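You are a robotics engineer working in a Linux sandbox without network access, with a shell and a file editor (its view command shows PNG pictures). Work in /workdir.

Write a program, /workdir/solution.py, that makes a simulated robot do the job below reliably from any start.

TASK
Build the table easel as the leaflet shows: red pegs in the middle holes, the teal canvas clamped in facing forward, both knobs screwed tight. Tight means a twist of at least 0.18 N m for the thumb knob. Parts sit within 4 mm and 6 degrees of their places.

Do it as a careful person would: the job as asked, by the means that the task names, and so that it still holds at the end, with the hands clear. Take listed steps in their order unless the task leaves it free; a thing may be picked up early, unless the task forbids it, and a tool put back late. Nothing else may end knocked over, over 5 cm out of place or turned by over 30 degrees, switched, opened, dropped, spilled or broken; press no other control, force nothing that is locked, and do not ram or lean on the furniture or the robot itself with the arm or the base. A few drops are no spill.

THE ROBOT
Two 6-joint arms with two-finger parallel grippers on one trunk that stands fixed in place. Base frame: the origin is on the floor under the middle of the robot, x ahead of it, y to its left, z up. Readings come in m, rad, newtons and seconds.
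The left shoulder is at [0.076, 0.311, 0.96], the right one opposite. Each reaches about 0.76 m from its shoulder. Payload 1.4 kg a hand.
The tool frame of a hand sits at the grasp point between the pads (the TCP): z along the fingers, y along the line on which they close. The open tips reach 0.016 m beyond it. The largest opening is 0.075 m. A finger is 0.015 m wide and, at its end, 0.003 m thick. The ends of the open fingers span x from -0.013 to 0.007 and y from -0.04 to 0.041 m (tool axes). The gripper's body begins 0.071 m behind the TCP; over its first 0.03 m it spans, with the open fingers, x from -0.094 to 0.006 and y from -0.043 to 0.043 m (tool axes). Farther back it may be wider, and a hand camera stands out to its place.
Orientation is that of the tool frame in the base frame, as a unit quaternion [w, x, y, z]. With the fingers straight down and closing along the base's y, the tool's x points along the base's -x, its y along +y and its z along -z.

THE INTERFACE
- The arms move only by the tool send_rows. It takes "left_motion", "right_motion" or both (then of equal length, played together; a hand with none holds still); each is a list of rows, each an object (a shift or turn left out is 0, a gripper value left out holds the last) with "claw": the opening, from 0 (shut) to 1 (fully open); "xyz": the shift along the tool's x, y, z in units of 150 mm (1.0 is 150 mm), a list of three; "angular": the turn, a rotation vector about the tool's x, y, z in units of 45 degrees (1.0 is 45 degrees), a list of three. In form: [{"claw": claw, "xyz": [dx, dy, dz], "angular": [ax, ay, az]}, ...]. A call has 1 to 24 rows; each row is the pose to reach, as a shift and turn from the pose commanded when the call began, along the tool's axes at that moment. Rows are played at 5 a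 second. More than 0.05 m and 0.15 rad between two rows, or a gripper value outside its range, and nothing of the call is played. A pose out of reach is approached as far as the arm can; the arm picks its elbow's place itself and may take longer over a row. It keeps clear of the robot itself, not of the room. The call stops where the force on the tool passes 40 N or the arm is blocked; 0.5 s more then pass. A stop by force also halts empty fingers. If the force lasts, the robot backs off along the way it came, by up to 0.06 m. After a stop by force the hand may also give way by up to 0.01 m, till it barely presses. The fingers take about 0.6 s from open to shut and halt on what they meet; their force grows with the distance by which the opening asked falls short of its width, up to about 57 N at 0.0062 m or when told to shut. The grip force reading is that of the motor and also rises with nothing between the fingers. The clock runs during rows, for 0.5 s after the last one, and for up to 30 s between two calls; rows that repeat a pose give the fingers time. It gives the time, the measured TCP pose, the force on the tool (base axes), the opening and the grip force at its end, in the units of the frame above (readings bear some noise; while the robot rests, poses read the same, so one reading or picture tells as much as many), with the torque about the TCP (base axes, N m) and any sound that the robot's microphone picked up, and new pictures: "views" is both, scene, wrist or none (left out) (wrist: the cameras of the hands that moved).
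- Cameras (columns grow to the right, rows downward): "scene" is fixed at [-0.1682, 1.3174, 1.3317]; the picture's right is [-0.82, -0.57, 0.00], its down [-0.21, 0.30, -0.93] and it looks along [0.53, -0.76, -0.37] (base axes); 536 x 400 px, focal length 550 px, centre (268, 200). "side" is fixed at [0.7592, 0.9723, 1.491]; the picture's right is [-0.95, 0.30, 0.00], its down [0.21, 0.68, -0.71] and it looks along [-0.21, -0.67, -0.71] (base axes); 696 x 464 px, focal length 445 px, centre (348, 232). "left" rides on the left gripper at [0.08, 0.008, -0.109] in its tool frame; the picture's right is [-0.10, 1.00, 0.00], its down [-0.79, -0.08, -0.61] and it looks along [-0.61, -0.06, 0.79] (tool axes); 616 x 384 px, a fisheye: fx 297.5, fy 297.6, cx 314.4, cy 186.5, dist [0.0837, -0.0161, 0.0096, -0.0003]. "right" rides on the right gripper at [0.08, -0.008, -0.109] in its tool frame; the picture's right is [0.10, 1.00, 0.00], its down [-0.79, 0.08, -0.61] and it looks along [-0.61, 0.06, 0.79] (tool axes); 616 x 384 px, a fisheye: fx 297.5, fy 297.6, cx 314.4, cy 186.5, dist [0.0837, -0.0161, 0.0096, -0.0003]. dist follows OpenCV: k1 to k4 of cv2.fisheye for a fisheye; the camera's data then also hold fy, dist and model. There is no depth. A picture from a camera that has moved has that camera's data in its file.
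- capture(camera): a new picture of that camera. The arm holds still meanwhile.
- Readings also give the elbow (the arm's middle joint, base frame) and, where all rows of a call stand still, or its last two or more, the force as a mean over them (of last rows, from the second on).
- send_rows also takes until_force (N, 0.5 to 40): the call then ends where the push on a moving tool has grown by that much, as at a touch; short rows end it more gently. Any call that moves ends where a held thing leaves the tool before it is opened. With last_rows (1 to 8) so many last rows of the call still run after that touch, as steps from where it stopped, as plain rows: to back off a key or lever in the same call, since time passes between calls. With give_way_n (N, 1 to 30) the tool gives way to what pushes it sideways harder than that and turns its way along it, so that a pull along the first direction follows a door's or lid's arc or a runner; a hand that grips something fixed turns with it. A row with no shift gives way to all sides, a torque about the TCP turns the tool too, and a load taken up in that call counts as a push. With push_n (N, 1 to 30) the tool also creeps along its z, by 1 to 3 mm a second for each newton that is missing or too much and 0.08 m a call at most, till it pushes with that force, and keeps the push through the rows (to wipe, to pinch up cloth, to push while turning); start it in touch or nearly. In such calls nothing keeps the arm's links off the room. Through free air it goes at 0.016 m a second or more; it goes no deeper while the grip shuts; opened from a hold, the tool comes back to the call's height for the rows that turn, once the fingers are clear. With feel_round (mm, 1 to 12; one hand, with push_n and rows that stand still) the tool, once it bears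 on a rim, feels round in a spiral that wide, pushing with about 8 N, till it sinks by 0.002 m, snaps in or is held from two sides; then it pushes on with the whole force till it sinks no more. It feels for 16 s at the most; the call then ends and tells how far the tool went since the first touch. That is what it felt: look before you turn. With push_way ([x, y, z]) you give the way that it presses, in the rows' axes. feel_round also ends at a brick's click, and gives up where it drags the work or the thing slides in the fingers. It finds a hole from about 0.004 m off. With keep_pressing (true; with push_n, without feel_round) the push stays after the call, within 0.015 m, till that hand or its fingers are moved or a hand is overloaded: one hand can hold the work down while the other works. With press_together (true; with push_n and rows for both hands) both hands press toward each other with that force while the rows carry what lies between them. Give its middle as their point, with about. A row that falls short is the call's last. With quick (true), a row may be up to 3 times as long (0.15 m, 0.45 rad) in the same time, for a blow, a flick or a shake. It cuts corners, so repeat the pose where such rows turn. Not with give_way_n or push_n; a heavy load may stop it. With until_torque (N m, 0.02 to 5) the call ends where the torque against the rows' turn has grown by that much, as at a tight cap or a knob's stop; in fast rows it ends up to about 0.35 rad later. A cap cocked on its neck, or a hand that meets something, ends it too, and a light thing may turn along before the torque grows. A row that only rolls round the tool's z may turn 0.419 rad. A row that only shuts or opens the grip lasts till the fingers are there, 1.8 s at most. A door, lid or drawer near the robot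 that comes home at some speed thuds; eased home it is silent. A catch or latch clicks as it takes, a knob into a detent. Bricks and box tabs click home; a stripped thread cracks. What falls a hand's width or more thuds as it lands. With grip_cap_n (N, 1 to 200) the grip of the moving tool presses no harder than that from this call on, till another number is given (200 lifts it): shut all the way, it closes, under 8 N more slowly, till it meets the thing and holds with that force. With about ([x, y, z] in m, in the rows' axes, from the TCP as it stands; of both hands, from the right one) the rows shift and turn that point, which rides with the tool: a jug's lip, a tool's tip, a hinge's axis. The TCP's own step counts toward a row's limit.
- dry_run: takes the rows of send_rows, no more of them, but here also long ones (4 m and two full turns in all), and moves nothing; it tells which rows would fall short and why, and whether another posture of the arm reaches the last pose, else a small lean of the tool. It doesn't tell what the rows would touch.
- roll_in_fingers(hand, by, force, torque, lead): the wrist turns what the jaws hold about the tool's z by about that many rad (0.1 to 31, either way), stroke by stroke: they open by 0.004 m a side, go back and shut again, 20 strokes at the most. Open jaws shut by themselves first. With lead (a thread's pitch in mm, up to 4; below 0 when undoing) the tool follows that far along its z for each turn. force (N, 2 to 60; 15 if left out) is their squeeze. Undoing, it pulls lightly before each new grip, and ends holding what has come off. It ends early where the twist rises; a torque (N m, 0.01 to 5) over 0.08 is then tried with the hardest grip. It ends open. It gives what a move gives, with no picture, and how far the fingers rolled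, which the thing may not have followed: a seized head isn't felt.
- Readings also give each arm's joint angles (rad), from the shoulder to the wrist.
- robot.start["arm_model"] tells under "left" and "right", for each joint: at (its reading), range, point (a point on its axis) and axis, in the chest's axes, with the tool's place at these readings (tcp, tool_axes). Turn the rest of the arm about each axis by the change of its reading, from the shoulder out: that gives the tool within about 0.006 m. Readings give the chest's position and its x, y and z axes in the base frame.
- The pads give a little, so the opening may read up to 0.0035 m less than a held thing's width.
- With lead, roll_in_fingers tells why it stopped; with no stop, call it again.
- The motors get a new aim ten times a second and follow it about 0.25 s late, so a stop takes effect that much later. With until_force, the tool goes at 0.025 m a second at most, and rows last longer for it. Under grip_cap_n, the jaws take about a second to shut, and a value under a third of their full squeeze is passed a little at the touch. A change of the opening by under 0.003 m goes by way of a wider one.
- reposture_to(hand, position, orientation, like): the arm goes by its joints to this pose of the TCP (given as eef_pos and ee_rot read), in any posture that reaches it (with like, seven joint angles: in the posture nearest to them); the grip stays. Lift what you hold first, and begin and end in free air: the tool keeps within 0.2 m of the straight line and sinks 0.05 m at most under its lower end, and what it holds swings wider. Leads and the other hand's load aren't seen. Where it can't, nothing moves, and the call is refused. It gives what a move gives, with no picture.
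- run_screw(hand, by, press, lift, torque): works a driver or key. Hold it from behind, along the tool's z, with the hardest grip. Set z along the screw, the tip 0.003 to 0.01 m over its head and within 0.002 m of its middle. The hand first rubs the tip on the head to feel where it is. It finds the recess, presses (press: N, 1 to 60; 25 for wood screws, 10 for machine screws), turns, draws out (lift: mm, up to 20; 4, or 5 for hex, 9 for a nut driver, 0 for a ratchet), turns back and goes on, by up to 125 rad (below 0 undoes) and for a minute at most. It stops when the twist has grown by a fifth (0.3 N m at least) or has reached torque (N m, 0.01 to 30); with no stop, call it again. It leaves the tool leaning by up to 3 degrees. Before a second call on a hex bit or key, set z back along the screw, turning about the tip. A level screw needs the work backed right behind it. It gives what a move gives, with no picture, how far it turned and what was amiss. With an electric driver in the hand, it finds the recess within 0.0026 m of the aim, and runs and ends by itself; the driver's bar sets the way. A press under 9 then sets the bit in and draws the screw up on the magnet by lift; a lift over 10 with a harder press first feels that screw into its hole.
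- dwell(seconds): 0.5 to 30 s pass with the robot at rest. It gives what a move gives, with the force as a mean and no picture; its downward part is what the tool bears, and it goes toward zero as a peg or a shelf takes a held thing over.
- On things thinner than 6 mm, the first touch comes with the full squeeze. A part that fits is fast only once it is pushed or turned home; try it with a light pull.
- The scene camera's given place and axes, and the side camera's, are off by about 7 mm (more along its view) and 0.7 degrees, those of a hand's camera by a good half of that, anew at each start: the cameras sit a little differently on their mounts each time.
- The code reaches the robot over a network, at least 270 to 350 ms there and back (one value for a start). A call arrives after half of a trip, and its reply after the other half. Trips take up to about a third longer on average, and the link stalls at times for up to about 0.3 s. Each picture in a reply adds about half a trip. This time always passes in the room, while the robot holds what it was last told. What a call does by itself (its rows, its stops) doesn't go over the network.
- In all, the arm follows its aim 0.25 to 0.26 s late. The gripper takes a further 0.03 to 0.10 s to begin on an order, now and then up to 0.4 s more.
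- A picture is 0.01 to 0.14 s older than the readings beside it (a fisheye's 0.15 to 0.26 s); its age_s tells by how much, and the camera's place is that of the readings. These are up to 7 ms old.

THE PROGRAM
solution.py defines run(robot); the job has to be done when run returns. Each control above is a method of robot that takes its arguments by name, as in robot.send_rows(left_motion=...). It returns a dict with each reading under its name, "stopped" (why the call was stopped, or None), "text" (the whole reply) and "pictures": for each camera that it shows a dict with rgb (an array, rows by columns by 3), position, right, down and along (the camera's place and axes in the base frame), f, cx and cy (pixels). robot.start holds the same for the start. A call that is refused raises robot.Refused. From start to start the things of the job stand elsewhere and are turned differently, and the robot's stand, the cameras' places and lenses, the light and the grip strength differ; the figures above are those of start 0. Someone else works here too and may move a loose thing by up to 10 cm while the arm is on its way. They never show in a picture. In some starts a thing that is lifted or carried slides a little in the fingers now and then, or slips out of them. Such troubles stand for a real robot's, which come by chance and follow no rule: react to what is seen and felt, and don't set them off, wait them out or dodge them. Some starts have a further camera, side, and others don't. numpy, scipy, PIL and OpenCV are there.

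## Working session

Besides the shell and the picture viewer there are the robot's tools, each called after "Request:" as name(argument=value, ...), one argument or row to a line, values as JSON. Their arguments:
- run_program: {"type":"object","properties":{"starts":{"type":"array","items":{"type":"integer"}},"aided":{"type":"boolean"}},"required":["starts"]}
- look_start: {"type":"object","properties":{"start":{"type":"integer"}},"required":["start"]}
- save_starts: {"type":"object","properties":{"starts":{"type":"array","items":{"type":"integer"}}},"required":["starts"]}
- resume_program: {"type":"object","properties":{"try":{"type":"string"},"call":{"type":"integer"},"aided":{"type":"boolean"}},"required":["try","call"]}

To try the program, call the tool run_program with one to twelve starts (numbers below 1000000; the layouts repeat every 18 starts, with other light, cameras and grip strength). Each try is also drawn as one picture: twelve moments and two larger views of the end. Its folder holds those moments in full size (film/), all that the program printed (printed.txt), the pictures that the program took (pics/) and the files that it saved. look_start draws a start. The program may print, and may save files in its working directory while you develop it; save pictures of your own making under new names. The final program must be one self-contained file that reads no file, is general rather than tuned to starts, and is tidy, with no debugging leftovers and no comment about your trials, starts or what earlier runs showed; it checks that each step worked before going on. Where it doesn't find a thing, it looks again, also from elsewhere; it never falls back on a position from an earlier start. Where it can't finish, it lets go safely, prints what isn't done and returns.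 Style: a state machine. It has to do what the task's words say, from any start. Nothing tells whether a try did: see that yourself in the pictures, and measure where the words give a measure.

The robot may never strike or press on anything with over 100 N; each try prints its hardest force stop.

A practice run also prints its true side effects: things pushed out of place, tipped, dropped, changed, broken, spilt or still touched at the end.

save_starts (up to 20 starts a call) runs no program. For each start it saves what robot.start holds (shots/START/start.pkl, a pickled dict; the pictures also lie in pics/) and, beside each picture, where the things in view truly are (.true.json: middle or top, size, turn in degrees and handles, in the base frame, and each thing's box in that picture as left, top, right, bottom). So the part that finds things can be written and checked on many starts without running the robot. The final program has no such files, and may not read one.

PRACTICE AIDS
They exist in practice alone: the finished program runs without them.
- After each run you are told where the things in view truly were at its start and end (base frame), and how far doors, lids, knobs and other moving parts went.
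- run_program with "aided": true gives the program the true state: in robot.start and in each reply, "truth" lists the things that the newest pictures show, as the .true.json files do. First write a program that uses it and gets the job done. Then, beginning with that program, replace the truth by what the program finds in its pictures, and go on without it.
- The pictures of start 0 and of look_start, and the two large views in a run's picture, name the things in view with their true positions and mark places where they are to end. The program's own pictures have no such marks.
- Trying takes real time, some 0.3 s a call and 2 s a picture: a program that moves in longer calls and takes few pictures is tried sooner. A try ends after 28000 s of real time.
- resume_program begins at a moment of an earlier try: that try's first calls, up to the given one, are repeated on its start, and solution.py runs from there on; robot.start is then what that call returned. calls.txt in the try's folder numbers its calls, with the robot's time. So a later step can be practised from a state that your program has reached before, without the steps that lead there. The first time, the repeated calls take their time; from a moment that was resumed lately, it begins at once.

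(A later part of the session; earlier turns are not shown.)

```bash
cd /workdir && wc -l src/*.py && cat b.sh && cat src/n_job.py
```

```text
   165 src/a_geom.py
   152 src/b_shapes.py
   109 src/c_parts.py
   222 src/d_vision.py
   330 src/e_belief.py
   323 src/f_motion.py
    89 src/g_survey.py
   219 src/ga_finding.py
   363 src/h_plans.py
   170 src/i_stand.py
   270 src/j_hands.py
   322 src/k_fitting.py
   134 src/l_screwing.py
   231 src/m_pushing.py
   527 src/n_job.py
  3626 total
#!/bin/bash
cd /workdir; python3 build.py src/*.py exp/logger.py exp/dev.py exp/job.py $@
from m_pushing import *

# ---------------------------------------------------------------- the job, as a state machine

MOST_TROUBLES, MOST_STEPS = 9, 40
SHIFT_ALLOWED = 0.0028
TURN_ALLOWED = {"upright": rad(4), "ledge": rad(6), "canvas": rad(3.5), "clamp": rad(4), "rail": rad(4)}
FITTINGS = {"canvas": Leaning, "knob": Screwing}


class State(enum.Enum):
    """Each state is the method of Job with its name, and returns the next state."""
    SURVEY = "find all things on the table"
    CHOOSE = "decide what is to be done next"
    SEARCH = "look for a thing that is not where it was"
    SWEEP = "push a part to where a hand can take it"
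    ARRANGE = "slide the easel to where the hands can work on it"
    CLEAR = "move a part out of the way"
    FETCH = "pick up the next part"
    PUT_DOWN = "put a held part back on the table"
    FIT = "put the held part into its place"
    CHECK = "see whether the part is home, and push it home if not"
    TIGHTEN = "screw a knob tight"
    TIDY = "push a block back to where it stood"
    INSPECT = "look the finished easel over"
    RECOVER = "get the hands free after a trouble"
    LEAVE = "let go, take the hands away and report"
    DONE = "done"


class Job:
    def __init__(self, robot):
        self.robot, self.hands = robot, Hands(robot)
        self.belief, self.planner, self.arms = self.hands.belief, self.hands.planner, self.hands.arms
        self.steps = leaflet_steps()
        self.places = sum(self.steps, [])
        self.place, self.hold, self.fitting, self.obstacle = self.places[0], None, None, None
        self.shunned, self.keep_out, self.goal, self.arranged = [], [], None, False
        self.views = []
        self.count = collections.Counter()

    def run(self):
        state = State.SURVEY
        while state is not State.DONE:
            self.count["steps", self.place] += 1
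            self.note(state)  #D
            try:
                state = getattr(self, state.name.lower())()
            except Exception as trouble:
                print(f"Trouble while trying to {state.value}: {trouble}")
                self.explain(trouble)  #D
                self.count["troubles", self.place] += 1
                state = State.LEAVE if self.worn_out() else State.RECOVER

    def worn_out(self):
        return (self.count["troubles", self.place] > MOST_TROUBLES
                or self.count["steps", self.place] > MOST_STEPS * (1 + (self.place is self.places[0])))

    # ---- what is known

    def held(self):
        return next((body for body in self.belief.bodies if isinstance(body.parent, Arm)), None)

    def lost(self):
        return [body for body in self.belief.bodies
                if body.missed >= LOST and body.kind != "leaflet" and body is not self.held()]

    def loose(self, kind):
        return [body for body in self.belief.all(kind) if body.parent is None]

    def loose_parts(self, without):
        return [body for body in self.planner.movable(without) if body.kind != "foot"]

    def open_places(self):
        """The places of the leaflet's current step that are still to be done."""
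        return next(filter(None, ([place for place in step if not place.done] for step in self.steps)), [])

    def is_home(self, place):
        offset, angle = misplacement(place.body, place)
        print("  misplacement", place.kind, offset * 1e3, "%.1f" % np.degrees(angle))  #D
        away = norm(offset) - 0.0004 if place.kind == "canvas" else offset[2]
        return away < SHIFT_ALLOWED and angle < TURN_ALLOWED.get(place.kind, rad(12)) and not is_astray(place.body, place)

    def fitting_of(self, body, place):
        self.fitting = FITTINGS.get(place.kind, Fitting)(self.hands, body, place)
        return self.fitting

    def gone_by_then(self, body):
        """What will be out of the way, or can be moved away, when the body's turn comes."""
        later = body.kind in ("clamp", "rail", "knob", "cup")
        return self.planner.movable(body) + self.belief.all("canvas") * later

    def out_of_reach(self):
        """The parts that no hand can pick up where they lie; for those being pushed, at ease."""
        kinds = ("canvas", "peg", "ledge", "clamp", "rail", "knob", "cup") if self.loose("upright") else [self.place.kind]
        return [body for kind in kinds for body in self.loose(kind)
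                if best_worth(self.planner.all_picks(body, self.gone_by_then(body)))
                < (0.6 if 0 < self.count["pushes", body] < 8 else 0.35)]

    def strayed_blocks(self):
        return [block for block in self.belief.bodies if "block" in block.kind
                and homeness(block, block.pose) < 0 and not self.belief.riders(block)]

    # ---- looking

    def first_views(self):
        hands, views = self.hands, []
        if hands.reply is self.robot.start:
            views = [View(self.arms, hand, self.robot.start["pictures"][hand]) for hand in HANDS]
        for view in views:
            self.belief.seat_camera(view)
        for arm in list(self.arms.values())[::-1]:
            hands.park(hands.other(arm))
            for posture in SURVEY[arm.hand]:
                hands.travel(arm, rad(posture))
                views.append(hands.picture(arm))
        return views

    def survey(self):
        hands, belief = self.hands, self.belief
        views = self.views = self.views or self.first_views()
        belief.bodies = []
        for _ in range(3):
            missing = take_stock(belief, views)
            hands.read(hands.reply)
            if not set(missing) - {"leaflet", "peg block"}:
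                for body in belief.bodies:
                    body.home = body.pose
                self.count["surveyed"] += 1
                self.views = []
                return State.CHOOSE
            suspects = hints(belief, views, missing)
            hands.read(hands.reply)
            views += hands.cover(suspects, 2)
            views += hands.cover(table_points(belief, WHOLE_TABLE), 3, views)
        raise Trouble("not found: " + ", ".join(missing))

    def search(self):
        hands, belief = self.hands, self.belief
        body = max(self.lost(), key=lambda b: (b.kind == "foot", b.shape.radius))
        place = next((p for p in self.places if p.body is body), None)
        near = norm(body.middle - self.seat(self.place)[:3, 3]) < 0.25
        if not place and not self.place.body and body.kind == self.place.kind and near:
            place = self.place
        views = []
        if place:
            arm = min(self.arms.values(), key=lambda a: norm(body.middle - arm_base(a.hand)))
            views = hands.views_of(arm, [belief.foot, body], self.seat(place)[:3, 3])
        x, y, _ = body.middle
        for region in ((x - 0.15, x + 0.15, y - 0.15, y + 0.15), WHOLE_TABLE):
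            views += hands.cover(table_points(belief, region), 3 if region is not WHOLE_TABLE else 8, views)
            margin = body.shape.radius * vec(-1, 1, -1, 1)
            found = find_again(belief, views, body, region + margin, place)
            hands.read(hands.reply)
            if found:
                break
        print("  search", body.kind, found, body.middle * 1e3, "on easel" * (body.parent is belief.foot), tr(hands.robot.last, body.kind))  #D
        body.missed = self.count["swept", self.place] = 0
        if place:
            place.body, place.done = body if body.parent is belief.foot else None, place.done and body.parent is belief.foot
        if not found and body.kind == self.place.kind:
            raise Trouble(f"the {body.kind} is nowhere to be seen")
        return State.CHOOSE

    # ---- deciding

    def seat(self, place):
        return self.belief.foot.pose @ place.local

    def choose(self):
        if not self.count["surveyed"]:
            return State.SURVEY
        if self.worn_out():
            return State.LEAVE
        if self.lost():
            return State.SEARCH
        for place in self.places:
            if place.kind == "canvas" and place.done and not self.is_home(place) and self.count["reseated", place] < 4:
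                place.done = False
        places = self.open_places()
        if places and self.place not in places:
            self.place, self.shunned = places[0], []
        unswept = places and not self.place.body and not self.count["swept", self.place]
        if self.held() and not (unswept and self.held().kind == "upright"):
            return State.PUT_DOWN
        if unswept:
            return State.SWEEP
        if places and self.place.body:
            return State.TIGHTEN if self.place.kind == "knob" else State.CHECK
        if self.strayed_blocks() and self.count["tidied"] < 8:
            return State.TIDY
        return State.FETCH if places else State.INSPECT

    # ---- getting parts and easel within reach

    def sweep(self):
        stick, far = self.held(), self.out_of_reach()
        print("  far", [(b.kind, b.middle * 1e3) for b in far])  #D
        held = [[Pusher(stick.parent, self.hands.as_held(stick).grasp)]] if stick else []
        sticks = [[Pusher(arm, grasp) for grasp in STICK_GRASPS] for arm in self.arms.values() if self.loose("upright")]
        fingers = [[Pusher(arm)] for arm in self.arms.values()]
        for sets, lenient in itertools.product((held, sticks, fingers), (False, True)):
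            for pushers, body in itertools.product(sets, [body for body in far if self.count["pushes", body] < 12]):
                pushes = self.freeing_push(body, pushers, lenient)
                uses = [Hold(push.arm, push.pusher.grasp, np.eye(4), max(push.worth, 0) + 0.4)
                        for push in sorted(pushes, key=lambda push: -push.worth) if push.pusher.grasp]
                if not pushes:
                    continue
                if sets is held or sets is fingers and not stick:
                    pushes[0].make(self.hands)
                elif stick:
                    self.put_away(stick, uses)
                elif not self.take(self.loose("upright"), uses, STICK_GRASPS):
                    continue
                self.count["pushes", body] += 1
                return State.CHOOSE
        self.count["swept", self.place] += 1
        return State.CHOOSE

    def freeing_push(self, body, pushers, lenient):
        """A push toward where the body can be picked up; if lenient, once other parts are gone."""
        belief = self.belief
        pushed = belief.all("canvas block")[0] if body.kind == "canvas" else body
        offset = inv(pushed.pose) @ body.pose
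        gone = [b for b in self.gone_by_then(body) if lenient or b.kind in ("canvas", "upright", "ledge")]
        obstacles = belief.placed([body, pushed, *gone, *self.arms.values()])
        if pushed is body and not lenient:
            obstacles += [(block.shape, block.pose @ turn(EZ, s * SKEWS[-1]))
                          for block in belief.all("canvas block") for s in BOTH]

        def worth_at(poses):
            worth = pick_worth(body.kind, poses @ offset, obstacles, 0.01 if pushed is body else 0.004)
            return worth if pushed is body else np.where(worth > 0, 2 + worth + 2 * homeness(pushed, poses), -1)

        return next_push(belief, pushed, pushers, worth_at, 6 if lenient else 3)

    def take(self, bodies, uses, more=()):
        """Pick one of the bodies up with one of these holds, or else put it where that can be
        done. Tells whether either was possible."""
        planner = self.planner
        picks = {body: self.good_picks(body) + (planner.picks(body, body.pose, choices=more) if more else [])
                 for body in bodies}
        options = [(*pair, None, body) for body in bodies for pair in planner.pairs(picks[body], uses)[:1]]
        if max((option[0] for option in options), default=0) < 0.8:
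            for body in bodies:
                stop = picks[body] and not self.direct(body.kind) and planner.stopover(body, picks[body], uses)
                if stop:
                    options.append((stop[0] - 0.2 - 0.3 * self.count["stops", body], *stop[1:], body))
        if not options:
            return False
        worth, hold, spot, body = max(options, key=lambda option: option[0])
        print("  take", body.kind, "%.2f" % worth, hold.arm.hand, (GRASPS[body.kind] + list(more)).index(hold.grasp), "skew %.0f" % np.degrees(hold.skew), "" if spot is None else spot[:3, 3] * 1e3)  #D
        self.pick(body, hold)
        if spot is not None:
            self.count["stops", body] += 1
            self.hands.set_down(body, spot)
        return True

    def good_picks(self, body, ignored=()):
        """The ways to pick the body up; of the canvas, at first only the gentlest."""
        picks = self.planner.all_picks(body, ignored)
        if body.kind == "canvas":
            best = best_worth(self.planner.all_picks(body, self.planner.movable(body)))
            picks = [pick for pick in picks if pick.worth > best - 0.15 - 0.15 * self.count["troubles", self.place]]
        return picks

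    def direct(self, kind):
        """Whether such a part should go to the easel without being set down on the way. The canvas
        should, as it could topple; each dead end calls for the other way."""
        return (self.count["dead ends", kind] + (kind == "canvas")) % 2 == 1

    def pick(self, body, hold):
        self.hold = body, hold.arm, hold.grasp
        self.hands.pick(body, hold)

    def put_away(self, body, uses):
        held = [self.hands.as_held(body)]
        stop = (uses and self.planner.stopover(body, held, uses)
                or self.planner.stopover(body, held, self.planner.any_hold(body.kind) + held))
        if not stop:
            raise Trouble(f"there is no spot on the table for the {body.kind}")
        self.hands.set_down(body, stop[2])

    def put_down(self):
        body = self.held()
        self.put_away(body, self.planner.fittings(body, self.place) if body.kind == self.place.kind else [])
        return State.CHOOSE

    def fetch(self):
        planner, bodies = self.planner, self.loose(self.place.kind)
        options = {place: planner.fittings(bodies[0], place) for place in self.open_places() if not place.body}
        if best_worth(options[self.place]) < 0.35 < max(map(best_worth, options.values())):
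            self.place = max(options, key=lambda place: best_worth(options[place]))
        uses, arranged, self.arranged = options[self.place], self.arranged, False
        print("  fetch", self.place.kind, "%.2f" % best_worth(uses), arranged)  #D
        if not arranged and self.prospect(lenient=True) < 0:
            return State.ARRANGE
        if best_worth(uses) > 0.2 and self.take(bodies, uses):
            return State.FIT if self.held() else State.CHOOSE
        return self.unblock(bodies)

    def unblock(self, bodies):
        """Find what keeps the hands from picking up or from fitting a part, and have it moved."""
        planner, options = self.planner, []
        for body in bodies:
            picks = self.good_picks(body, planner.movable(body))
            uses = planner.fittings(body, self.place, ignored=self.loose_parts(body))
            paths = pick_path(body.pose), fit_path(self.place, self.seat(self.place))
            ways = [(worth, pick, next(use for use in uses if (use.arm, use.grasp) == (pick.arm, pick.grasp)))
                    for worth, pick in planner.pairs(picks, uses)[:8]]
            if not self.direct(body.kind):
                ways += [(min(pick.worth, use.worth) - 0.2, pick, use) for pick in picks[:4] for use in uses[:2]]
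            for worth, *holds in ways:
                blockers = [b for hold, path in zip(holds, paths) for b in planner.blockers(body, hold, path)
                            if b.kind != "foot" or path is paths[0]]
                if blockers:
                    zones = [swept_by(hold, path) for hold, path in zip(holds, paths)]
                    options.append((worth - 0.3 * len(blockers), blockers, zones))
        if not options:
            self.count["dead ends", self.place.kind] += 1
            raise Trouble(f"no hand can bring the {self.place.kind} to its place")
        _, blockers, zones = max(options, key=lambda option: option[0])
        self.obstacle, self.goal = min(blockers, key=lambda b: (b.kind != "foot", b.middle[0])), None
        if self.obstacle.kind == "foot":
            self.keep_out = zones[0]
            return self.stand_elsewhere()
        self.keep_out = zones[0] + zones[1]
        return State.CLEAR

    def stand_elsewhere(self):
        self.shunned.append(self.belief.foot.pose)
        return State.ARRANGE

    def clear(self):
        body, planner = self.obstacle, self.planner
        picks = planner.all_picks(body)
        stop = picks and planner.stopover(body, picks, planner.any_hold(body.kind), self.keep_out)
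        print("  clear", body.kind, stop and stop[2][:3, 3] * 1e3)  #D
        if not stop:
            self.shunned += [self.goal] if self.goal is not None else []
            raise Trouble(f"the {body.kind} is in the way and cannot be moved")
        self.pick(body, stop[1])
        self.hands.set_down(body, stop[2])
        return State.CHOOSE

    def prospect(self, lenient):
        """Above 0 if the current place can be worked on with the easel standing as it does;
        if lenient, once the loose parts are moved out of the way."""
        planner, place = self.planner, self.place
        body = place.body or self.loose(place.kind)[0]
        if place.kind == "knob":
            stroke = Screwing(self.hands, body, place).best_stroke()
            if place.body or stroke.length < 1.6 * SHORTEST_STROKE:
                return stroke.length - 1.6 * SHORTEST_STROKE
        ignored = self.loose_parts(body) * lenient
        uses = planner.fittings(body, place, ignored=ignored)
        if place.body or best_worth(uses) < 0.35:
            return best_worth(uses) - 0.35
        picks = [pick for body in self.loose(place.kind) for pick in self.good_picks(body, self.loose_parts(body))]
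        if self.direct(place.kind):
            return max([worth for worth, _ in planner.pairs(picks, uses)] + [0]) - 0.35
        return best_worth(picks) - 0.25

    def reach(self, place, body):
        """How the stand of the easel suits this place, and the picking up of this body for it."""
        tools = fitting_tools(place, self.places[:self.places.index(place)])
        tools, zones = {arm: tools for arm in self.arms.values()}, {}
        picks = self.good_picks(body, self.planner.movable(body)) if body else []
        for arm in tools if picks else []:
            if self.direct(place.kind):
                mine = [pick for pick in picks if pick.arm is arm and any(pick.grasp is t[0] for t in tools[arm])]
                tools[arm] = [tool for tool in tools[arm] if any(pick.grasp is tool[0] for pick in mine)]
                zones[arm] = mine and swept_by(mine[0], pick_path(body.pose))
            elif norm((body.middle - arm_base(picks[0].arm.hand))[:2]) > 0.58:
                zones[arm] = swept_by(picks[0], pick_path(body.pose))
        return Reach(tools, zones)

    def best_way(self, stands):
        """The way to a stand that suits the current place, if possible with nothing to move aside."""
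        foot, options = self.belief.foot, []
        todo = [self.place] + [place for place in self.places if not place.done and place is not self.place]
        now, loose = foot.local, {kind: iter(sorted(self.loose(kind), key=lambda b: b.middle[0])) for kind in GRASPS}
        reaches = [self.reach(place, None if place.body else next(loose[place.kind], None)) for place in todo]
        keep_out, self.keep_out = self.keep_out * (self.obstacle is foot), []
        for way in itertools.islice(stands.ways(reaches, self.shunned, keep_out), 12):
            foot.local = way[-1]
            try:
                merit = sum(self.prospect(lenient) > 0 for lenient in (True, False))
            finally:
                foot.local = now
            print("   way", len(way), way[-1][:2, 3] * 1e3, "%.0f" % np.degrees(yaw_of(way[-1])), merit, [b.kind for b in stands.in_the_way(way)])  #D
            if merit or len(way) > 1:
                options.append((merit - 0.15 * len(options), way))
            if merit == 2:
                break
        if not options:
            self.count["dead ends", self.place.kind] += 1
            raise Trouble("the easel cannot be slid to a better stand")
        return max(options, key=lambda option: option[0])[1]

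    def arrange(self):
        foot, planner = self.belief.foot, self.planner
        stands = Stands(self.belief, foot)
        way = self.best_way(stands)
        self.goal, blockers = way[-1], stands.in_the_way(way)
        swept = [(shape, T @ local) for T in way[::2] + way[-1:] for shape, local in stands.easel]
        while len(way) > 1 and not blockers:
            found = sliding_hold(planner, foot, way)
            if not found:
                found = sliding_hold(planner, foot, way, planner.movable(foot))
                blockers = found and planner.blockers(foot, found[0], pick_path(foot.pose) + way[:found[1]])
                if not blockers:
                    self.shunned.append(way[-1])
                    raise Trouble("no hand can slide the easel that way")
                swept += swept_by(found[0], way[:found[1]])
                break
            hold, count = found
            print("  slide", hold.arm.hand, GRASPS["foot"].index(hold.grasp), count, "of", len(way))  #D
            self.hold = foot, hold.arm, hold.grasp
            self.hands.slide(foot, hold, way[:count])
            way = way[count - 1:]
            if apart(foot.pose, way[0])[0] > 0.015 or apart(foot.pose, way[0])[1] > rad(10):
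                return State.CHOOSE
        if blockers:
            self.obstacle, self.keep_out = min(blockers, key=lambda b: b.middle[0]), swept
            return State.CLEAR
        self.arranged = True
        return State.CHOOSE

    # ---- building

    def fit(self):
        self.fitting_of(self.held(), self.place).install()
        return State.CHOOSE

    def check(self):
        place, earlier = self.place, self.places[self.places.index(self.place) - 1]
        fitting = self.fitting_of(place.body, place)
        if place.body.missed or not self.is_home(place):
            fitting.look_over()
        if place.body.missed and not self.count["searched", place]:
            self.count["searched", place] += 1
            place.body.missed = LOST
        elif self.is_home(place) or self.count["reseated", place] >= 4:
            place.done, place.body.missed = True, 0
            if place.kind == "upright":
                self.belief.learn_seated(place.body, fitting.depth())
        elif place.kind != "clamp" or self.is_home(earlier) or self.count["reseated", earlier] >= 4:
            self.count["reseated", place] += 1
            try:
                fitting.reseat()
            except Unsuited:
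                if self.prospect(lenient=False) < 0:
                    return self.stand_elsewhere()
                raise
        return State.CHOOSE

    def tighten(self):
        try:
            self.fitting_of(self.place.body, self.place).tighten()
        except Unsuited:
            return self.stand_elsewhere()
        self.place.done = True
        return State.CHOOSE

    def tidy(self):
        block = self.strayed_blocks()[0]
        self.count["tidied"] += 1
        for arm in sorted(self.arms.values(), key=lambda a: norm(block.middle - arm_base(a.hand))):
            for push in next_push(self.belief, block, [Pusher(arm)], lambda poses: homeness(block, poses) - 0.1):
                push.make(self.hands)
                return State.CHOOSE
        return State.CHOOSE

    def inspect(self):
        belief = self.belief
        for arm in self.arms.values():
            self.hands.park(self.hands.other(arm))
            self.hands.views_of(arm, [belief.foot, belief.all("canvas")[0]], belief.all("canvas")[0].middle, 1)
        amiss = [place for place in self.places if not self.is_home(place) or place.body.missed >= LOST]
        self.count["inspections"] += 1
        if amiss and self.count["inspections"] < 3:
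            for place in amiss:
                place.done = False
            return State.CHOOSE
        return State.LEAVE

    # ---- when something has gone wrong, and at the end

    def recover(self):
        hands, belief, body, fitting = self.hands, self.belief, self.held(), self.fitting
        if self.hold:
            self.planner.failed[self.hold] += 1
        self.hold = self.fitting = None
        if body and body.parent.opening < 0.004:
            belief.put(body, None, laid_flat(body, body.pose), ON_TABLE)
            body.missed = LOST
        elif body and fitting and fitting.body is body and fitting.entered:
            fitting.release()
        elif body and fitting and fitting.body is body and fitting.at_entry():
            fitting.back_out(fitting.place.entry + HOVER)
        for arm in self.arms.values():
            if hands.room(arm).gaps(arm.q)[0] < 0.012:
                if not belief.held(arm):
                    hands.jaws_to(arm, opening_for(arm.opening, 0.005))
                hands.withdraw(arm)
        if fitting and fitting.body is self.held():
            self.count["retries", body] += 1
            if self.count["retries", body] % (4 if body.kind == "canvas" else 2):
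                return State.FIT
        return State.CHOOSE

    def leave(self):
        for step in (self.recover, lambda: self.held() and self.put_down(),
                     *(functools.partial(self.hands.park, arm) for arm in self.arms.values())):
            try:
                step()
            except Exception as trouble:
                print(f"Trouble while leaving: {trouble}")
        undone = [place.kind for place in self.places if not place.done or not self.is_home(place)]
        undone += [f"{block.kind} back in its place" for block in self.strayed_blocks()]
        print("Not done: " + ", ".join(undone) if undone else "The easel is built.")
        return State.DONE


def run(robot):
    Job(robot).run()
```

```bash
cd /workdir && cat src/i_stand.py
```

```text
from h_plans import *

# ---------------------------------------------------------------- where the easel should stand

STAND_STEP, STAND_TURN = 0.015, rad(10)
RADII, YAWS = np.arange(0.24, 0.80, 0.02), np.arange(37) * STAND_TURN


def stands_before(arm):
    """Poses of the foot straight ahead of the arm, at each of the radii and yaws."""
    x, y, _ = arm_base(arm.hand)
    return np.array([flat(x + r, y, TABLE_Z, yaw) for r in RADII for yaw in YAWS])


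def stand_index(arm, x, y, yaw):
    """Where among those radii and yaws a stand lies, as the arm sees it."""
    dx, dy = x - arm_base(arm.hand)[0], y - arm_base(arm.hand)[1]
    return [(np.hypot(dx, dy) - RADII[0]) / 0.02, (yaw - np.arctan2(dy, dx)) % (2 * np.pi) / STAND_TURN]


class Reach:
    """How well each arm reaches a place of the easel with its tools, wherever the easel stands.
    An arm's zone is the room that has to stay free for picking the part up."""

    def __init__(self, tools, zones):
        self.zones = zones
        self.tables = {arm: np.maximum(fitting_worth(arm, its, stands_before(arm)), -0.2).reshape(len(RADII), -1)
                       for arm, its in tools.items() if its}

    def at(self, stands):
        worth = np.full(stands.x.shape, -0.2)
        for arm, table in self.tables.items():
            index = stand_index(arm, stands.x, stands.y, stands.yaw)
            blocked = stands.touching(self.zones[arm]) if self.zones.get(arm) else 0
            worth = np.maximum(worth, ndimage.map_coordinates(table, index, order=1, cval=-0.2) - 0.5 * blocked)
        return worth.ravel()


def can_hold(arm, easel, feet, tools, margin):
    """For each pose of the foot and each of these tools on it, whether the arm gets there with
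    its links clear of the easel, which is given as (shape, pose on the foot)."""
    Q, spare = arm.solve(feet[:, None] @ tools)
    good = spare > 0.07 + 3 * margin
    T = feet[np.nonzero(good)[0]]
    balls = (link_balls(*arm.links(Q[good])[1:]) - T[:, None, :3, 3]) @ T[:, :3, :3]
    needed = LINK_RADIUS + TRAVEL_GAP + margin
    good[good] = np.all([shape.gap(apply(inv(local), balls), 2 * needed).min(1) > needed
                         for shape, local in easel], axis=0)
    return good


def easel_parts(belief, foot):
    return [(b.shape, inv(foot.pose) @ b.pose) for b in belief.bodies if b is foot or b.parent is foot]


class Stands:
    """A lattice of poses of the easel on the table, with the cheapest way to slide it to each."""

    def __init__(self, belief, foot):
        (x, y), yaw = foot.pose[:2, 3], yaw_of(foot.pose)
        axes = [at + STAND_STEP * np.arange(min(round((low - at) / STAND_STEP), 0),
                                            max(round((high - at) / STAND_STEP), 0) + 1)
                for at, low, high in ((x, 0.30, 0.62), (y, -0.1, 0.55))]
        self.x, self.y, self.yaw = np.meshgrid(*axes, yaw + np.arange(36) * STAND_TURN, indexing="ij")
        self.start = np.argmin(np.hypot(self.x - x, self.y - y) + np.abs(self.yaw - yaw))
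        self.easel = easel_parts(belief, foot)
        points = np.vstack([apply(local, shape.probes) for shape, local in self.easel])
        self.points, self.tall = thinned(points[:, :2]), thinned(points[points[:, 2] > 0.04, :2])
        self.others = [b for b in belief.bodies if b is not foot and b.parent is None]
        fixed, loose = (self.clearance(placed_as(b for b in self.others if (b.kind in FIXED) == which),
                                       self.x, self.y, self.yaw) for which in (True, False))
        ends = self.placed(oblong(0.226, 0.205, 0)[:, :2], self.x, self.y, self.yaw)
        self.overhang = belief.table.depth(np.stack([*ends, np.full(ends[0].shape, TABLE_Z)], -1)).max(-1)
        self.room = np.minimum(fixed, loose)
        toll = (1 + 6 * np.clip(1 - self.room / 0.025, 0, 1) ** 2 + 40 * (loose < 0.005)
                + 60 * np.maximum(self.overhang, 0))
        allowed = ((fixed > min(0.008, fixed.flat[self.start] - 0.003))
                   & (self.overhang < max(0.04, self.overhang.flat[self.start] + 0.005)))
        holds = self.holds(belief.arms.values())
        self.cost, self.before = dijkstra(self.graph(toll + 3 / (1 + holds.sum(-1)), allowed, holds),
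                                          indices=self.start, return_predecessors=True)

    @staticmethod
    def placed(points, x, y, yaw):
        cos, sin = np.cos(yaw)[..., None], np.sin(yaw)[..., None]
        return (x[..., None] + cos * points[:, 0] - sin * points[:, 1],
                y[..., None] + sin * points[:, 0] + cos * points[:, 1])

    def clearance(self, placed, x, y, yaw, tall=False):
        grid, points = clearance_map(placed), self.tall if tall else self.points
        return np.array([clearance_at(grid, *self.placed(points, *row)).min(-1) for row in zip(x, y, yaw)])

    def touching(self, placed):
        """At which stands the easel comes near these placed shapes."""
        return np.minimum(*(self.clearance([(shape, T) for shape, T in placed if (lowest(shape, T[None]) > 0.045) == tall],
                                           self.x, self.y, self.yaw, tall) for tall in (False, True))) < 0.012

    def holds(self, arms):
        """For each stand, which of the holds on the foot an arm can have there."""
        standing = shift(0, 0, TABLE_Z)
        easel = [(shape, standing @ local) for shape, local in self.easel]
        tools = np.array([g.T for g in GRASPS["foot"] if hand_gaps(
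            np.array(pick_path(standing)) @ g.T, opening_for(g.width, 0.007), easel, True).min() > 0.003])
        free = clearance_at(clearance_map(placed_as(b for b in self.others if b.kind in FIXED)),
                            *self.placed(tools[:, :2, 3], self.x, self.y, self.yaw)) > 0.04
        holds = []
        for arm in arms:
            table = can_hold(arm, self.easel, stands_before(arm), tools, 0.008)
            r, yaw = np.round(stand_index(arm, self.x, self.y, self.yaw)).astype(int)
            holds.append(table[np.clip(r, 0, len(RADII) - 1) * len(YAWS) + yaw] & free)
        return np.concatenate(holds, -1)

    def graph(self, toll, allowed, holds):
        index = np.arange(toll.size).reshape(toll.shape)
        holds = np.packbits(holds, -1).reshape(toll.size, -1)
        holds[self.start] = 255
        edges = []
        for step in itertools.product((-1, 0, 1), repeat=3):
            a, b = index.ravel(), np.roll(index, step, (0, 1, 2)).ravel()
            length = np.hypot(np.hypot(self.x.flat[a] - self.x.flat[b], self.y.flat[a] - self.y.flat[b]),
                              0.12 * STAND_TURN * step[2])
            use = allowed.flat[a] & allowed.flat[b] & (length < 0.05) & (a != b) & (holds[a] & holds[b]).any(1)
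            edges.append((a[use], b[use], (length * (toll.flat[a] + toll.flat[b]) / 2)[use]))
        a, b, cost = map(np.concatenate, zip(*edges))
        return sparse.csr_matrix((cost, (a, b)), (toll.size,) * 2)

    def ways(self, reaches, shunned, keep_out):
        """The ways to stands that suit the first of the places to come; first those that suit
        the longest run of them. Stands near the shunned poses or the placed shapes are left out."""
        x, y, yaw = self.x.ravel(), self.y.ravel(), self.yaw.ravel()
        worth = np.array([reach.at(self) for reach in reaches])
        run = np.cumprod(np.clip(worth / 0.55, 0, 1), axis=0)
        merit = (3 * run[0] + 0.6 * (run * worth).sum(0) - 0.5 * self.cost - 1.2 * np.abs(y - 0.15)
                 - 50 * np.maximum(self.overhang.ravel() + 0.005, 0)
                 - 40 * np.maximum(0.02 - self.room.ravel(), 0))
        merit[(worth[0] < 0.3) | (self.overhang.ravel() > 0.02)] = -np.inf
        merit[self.touching(keep_out).ravel()] = -np.inf
        while True:
            for T in shunned:
                merit[(np.hypot(x - T[0, 3], y - T[1, 3]) < 0.035) & (np.abs(wrap(yaw - yaw_of(T))) < 0.3)] = -np.inf
            nodes = [int(np.argmax(merit))]
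            if not np.isfinite(merit[nodes[0]]):
                return
            while nodes[0] != self.start:
                nodes.insert(0, self.before[nodes[0]])
            way = np.column_stack([x[nodes], y[nodes], np.unwrap(yaw[nodes])])
            way[1:-1] = (way[:-2] + 2 * way[1:-1] + way[2:]) / 4
            way = [flat(a, b, TABLE_Z, c) for a, b, c in way]
            shunned = way[-1:]
            yield way

    def in_the_way(self, way):
        """The loose parts that the easel would run into."""
        x, y, yaw = np.array([[(T[0, 3], T[1, 3], yaw_of(T))] for T in way[1:] + way[-1:]]).transpose(2, 0, 1)
        return [body for body in self.others
                if body.kind not in FIXED and self.clearance(placed_as([body]), x, y, yaw).min() < 0.004]


def sliding_hold(planner, foot, path, ignored=()):
    """The hold on the foot that takes it farthest along the path, and how many poses that is;
    None if there is none."""
    rest = planner.belief.placed([foot, *ignored])
    easel, path, found = easel_parts(planner.belief, foot), np.array(path), []
    for hold in planner.picks(foot, foot.pose, ignored=ignored):
        gaps = Room(hold.arm, hold.opening(0.007), rest).gaps(hold.arm.solve(path @ hold.T)[0], True)
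        good = can_hold(hold.arm, easel, path, hold.T[None], 0.0)[:, 0] & (gaps > 0.008)
        count = int(np.cumprod(good[1:]).sum()) + 1
        if count > 1:
            found.append((count * (1 + (count == len(path))) + 4 * hold.worth, hold, count))
    return max(found, key=lambda item: item[0])[1:] if found else None
```

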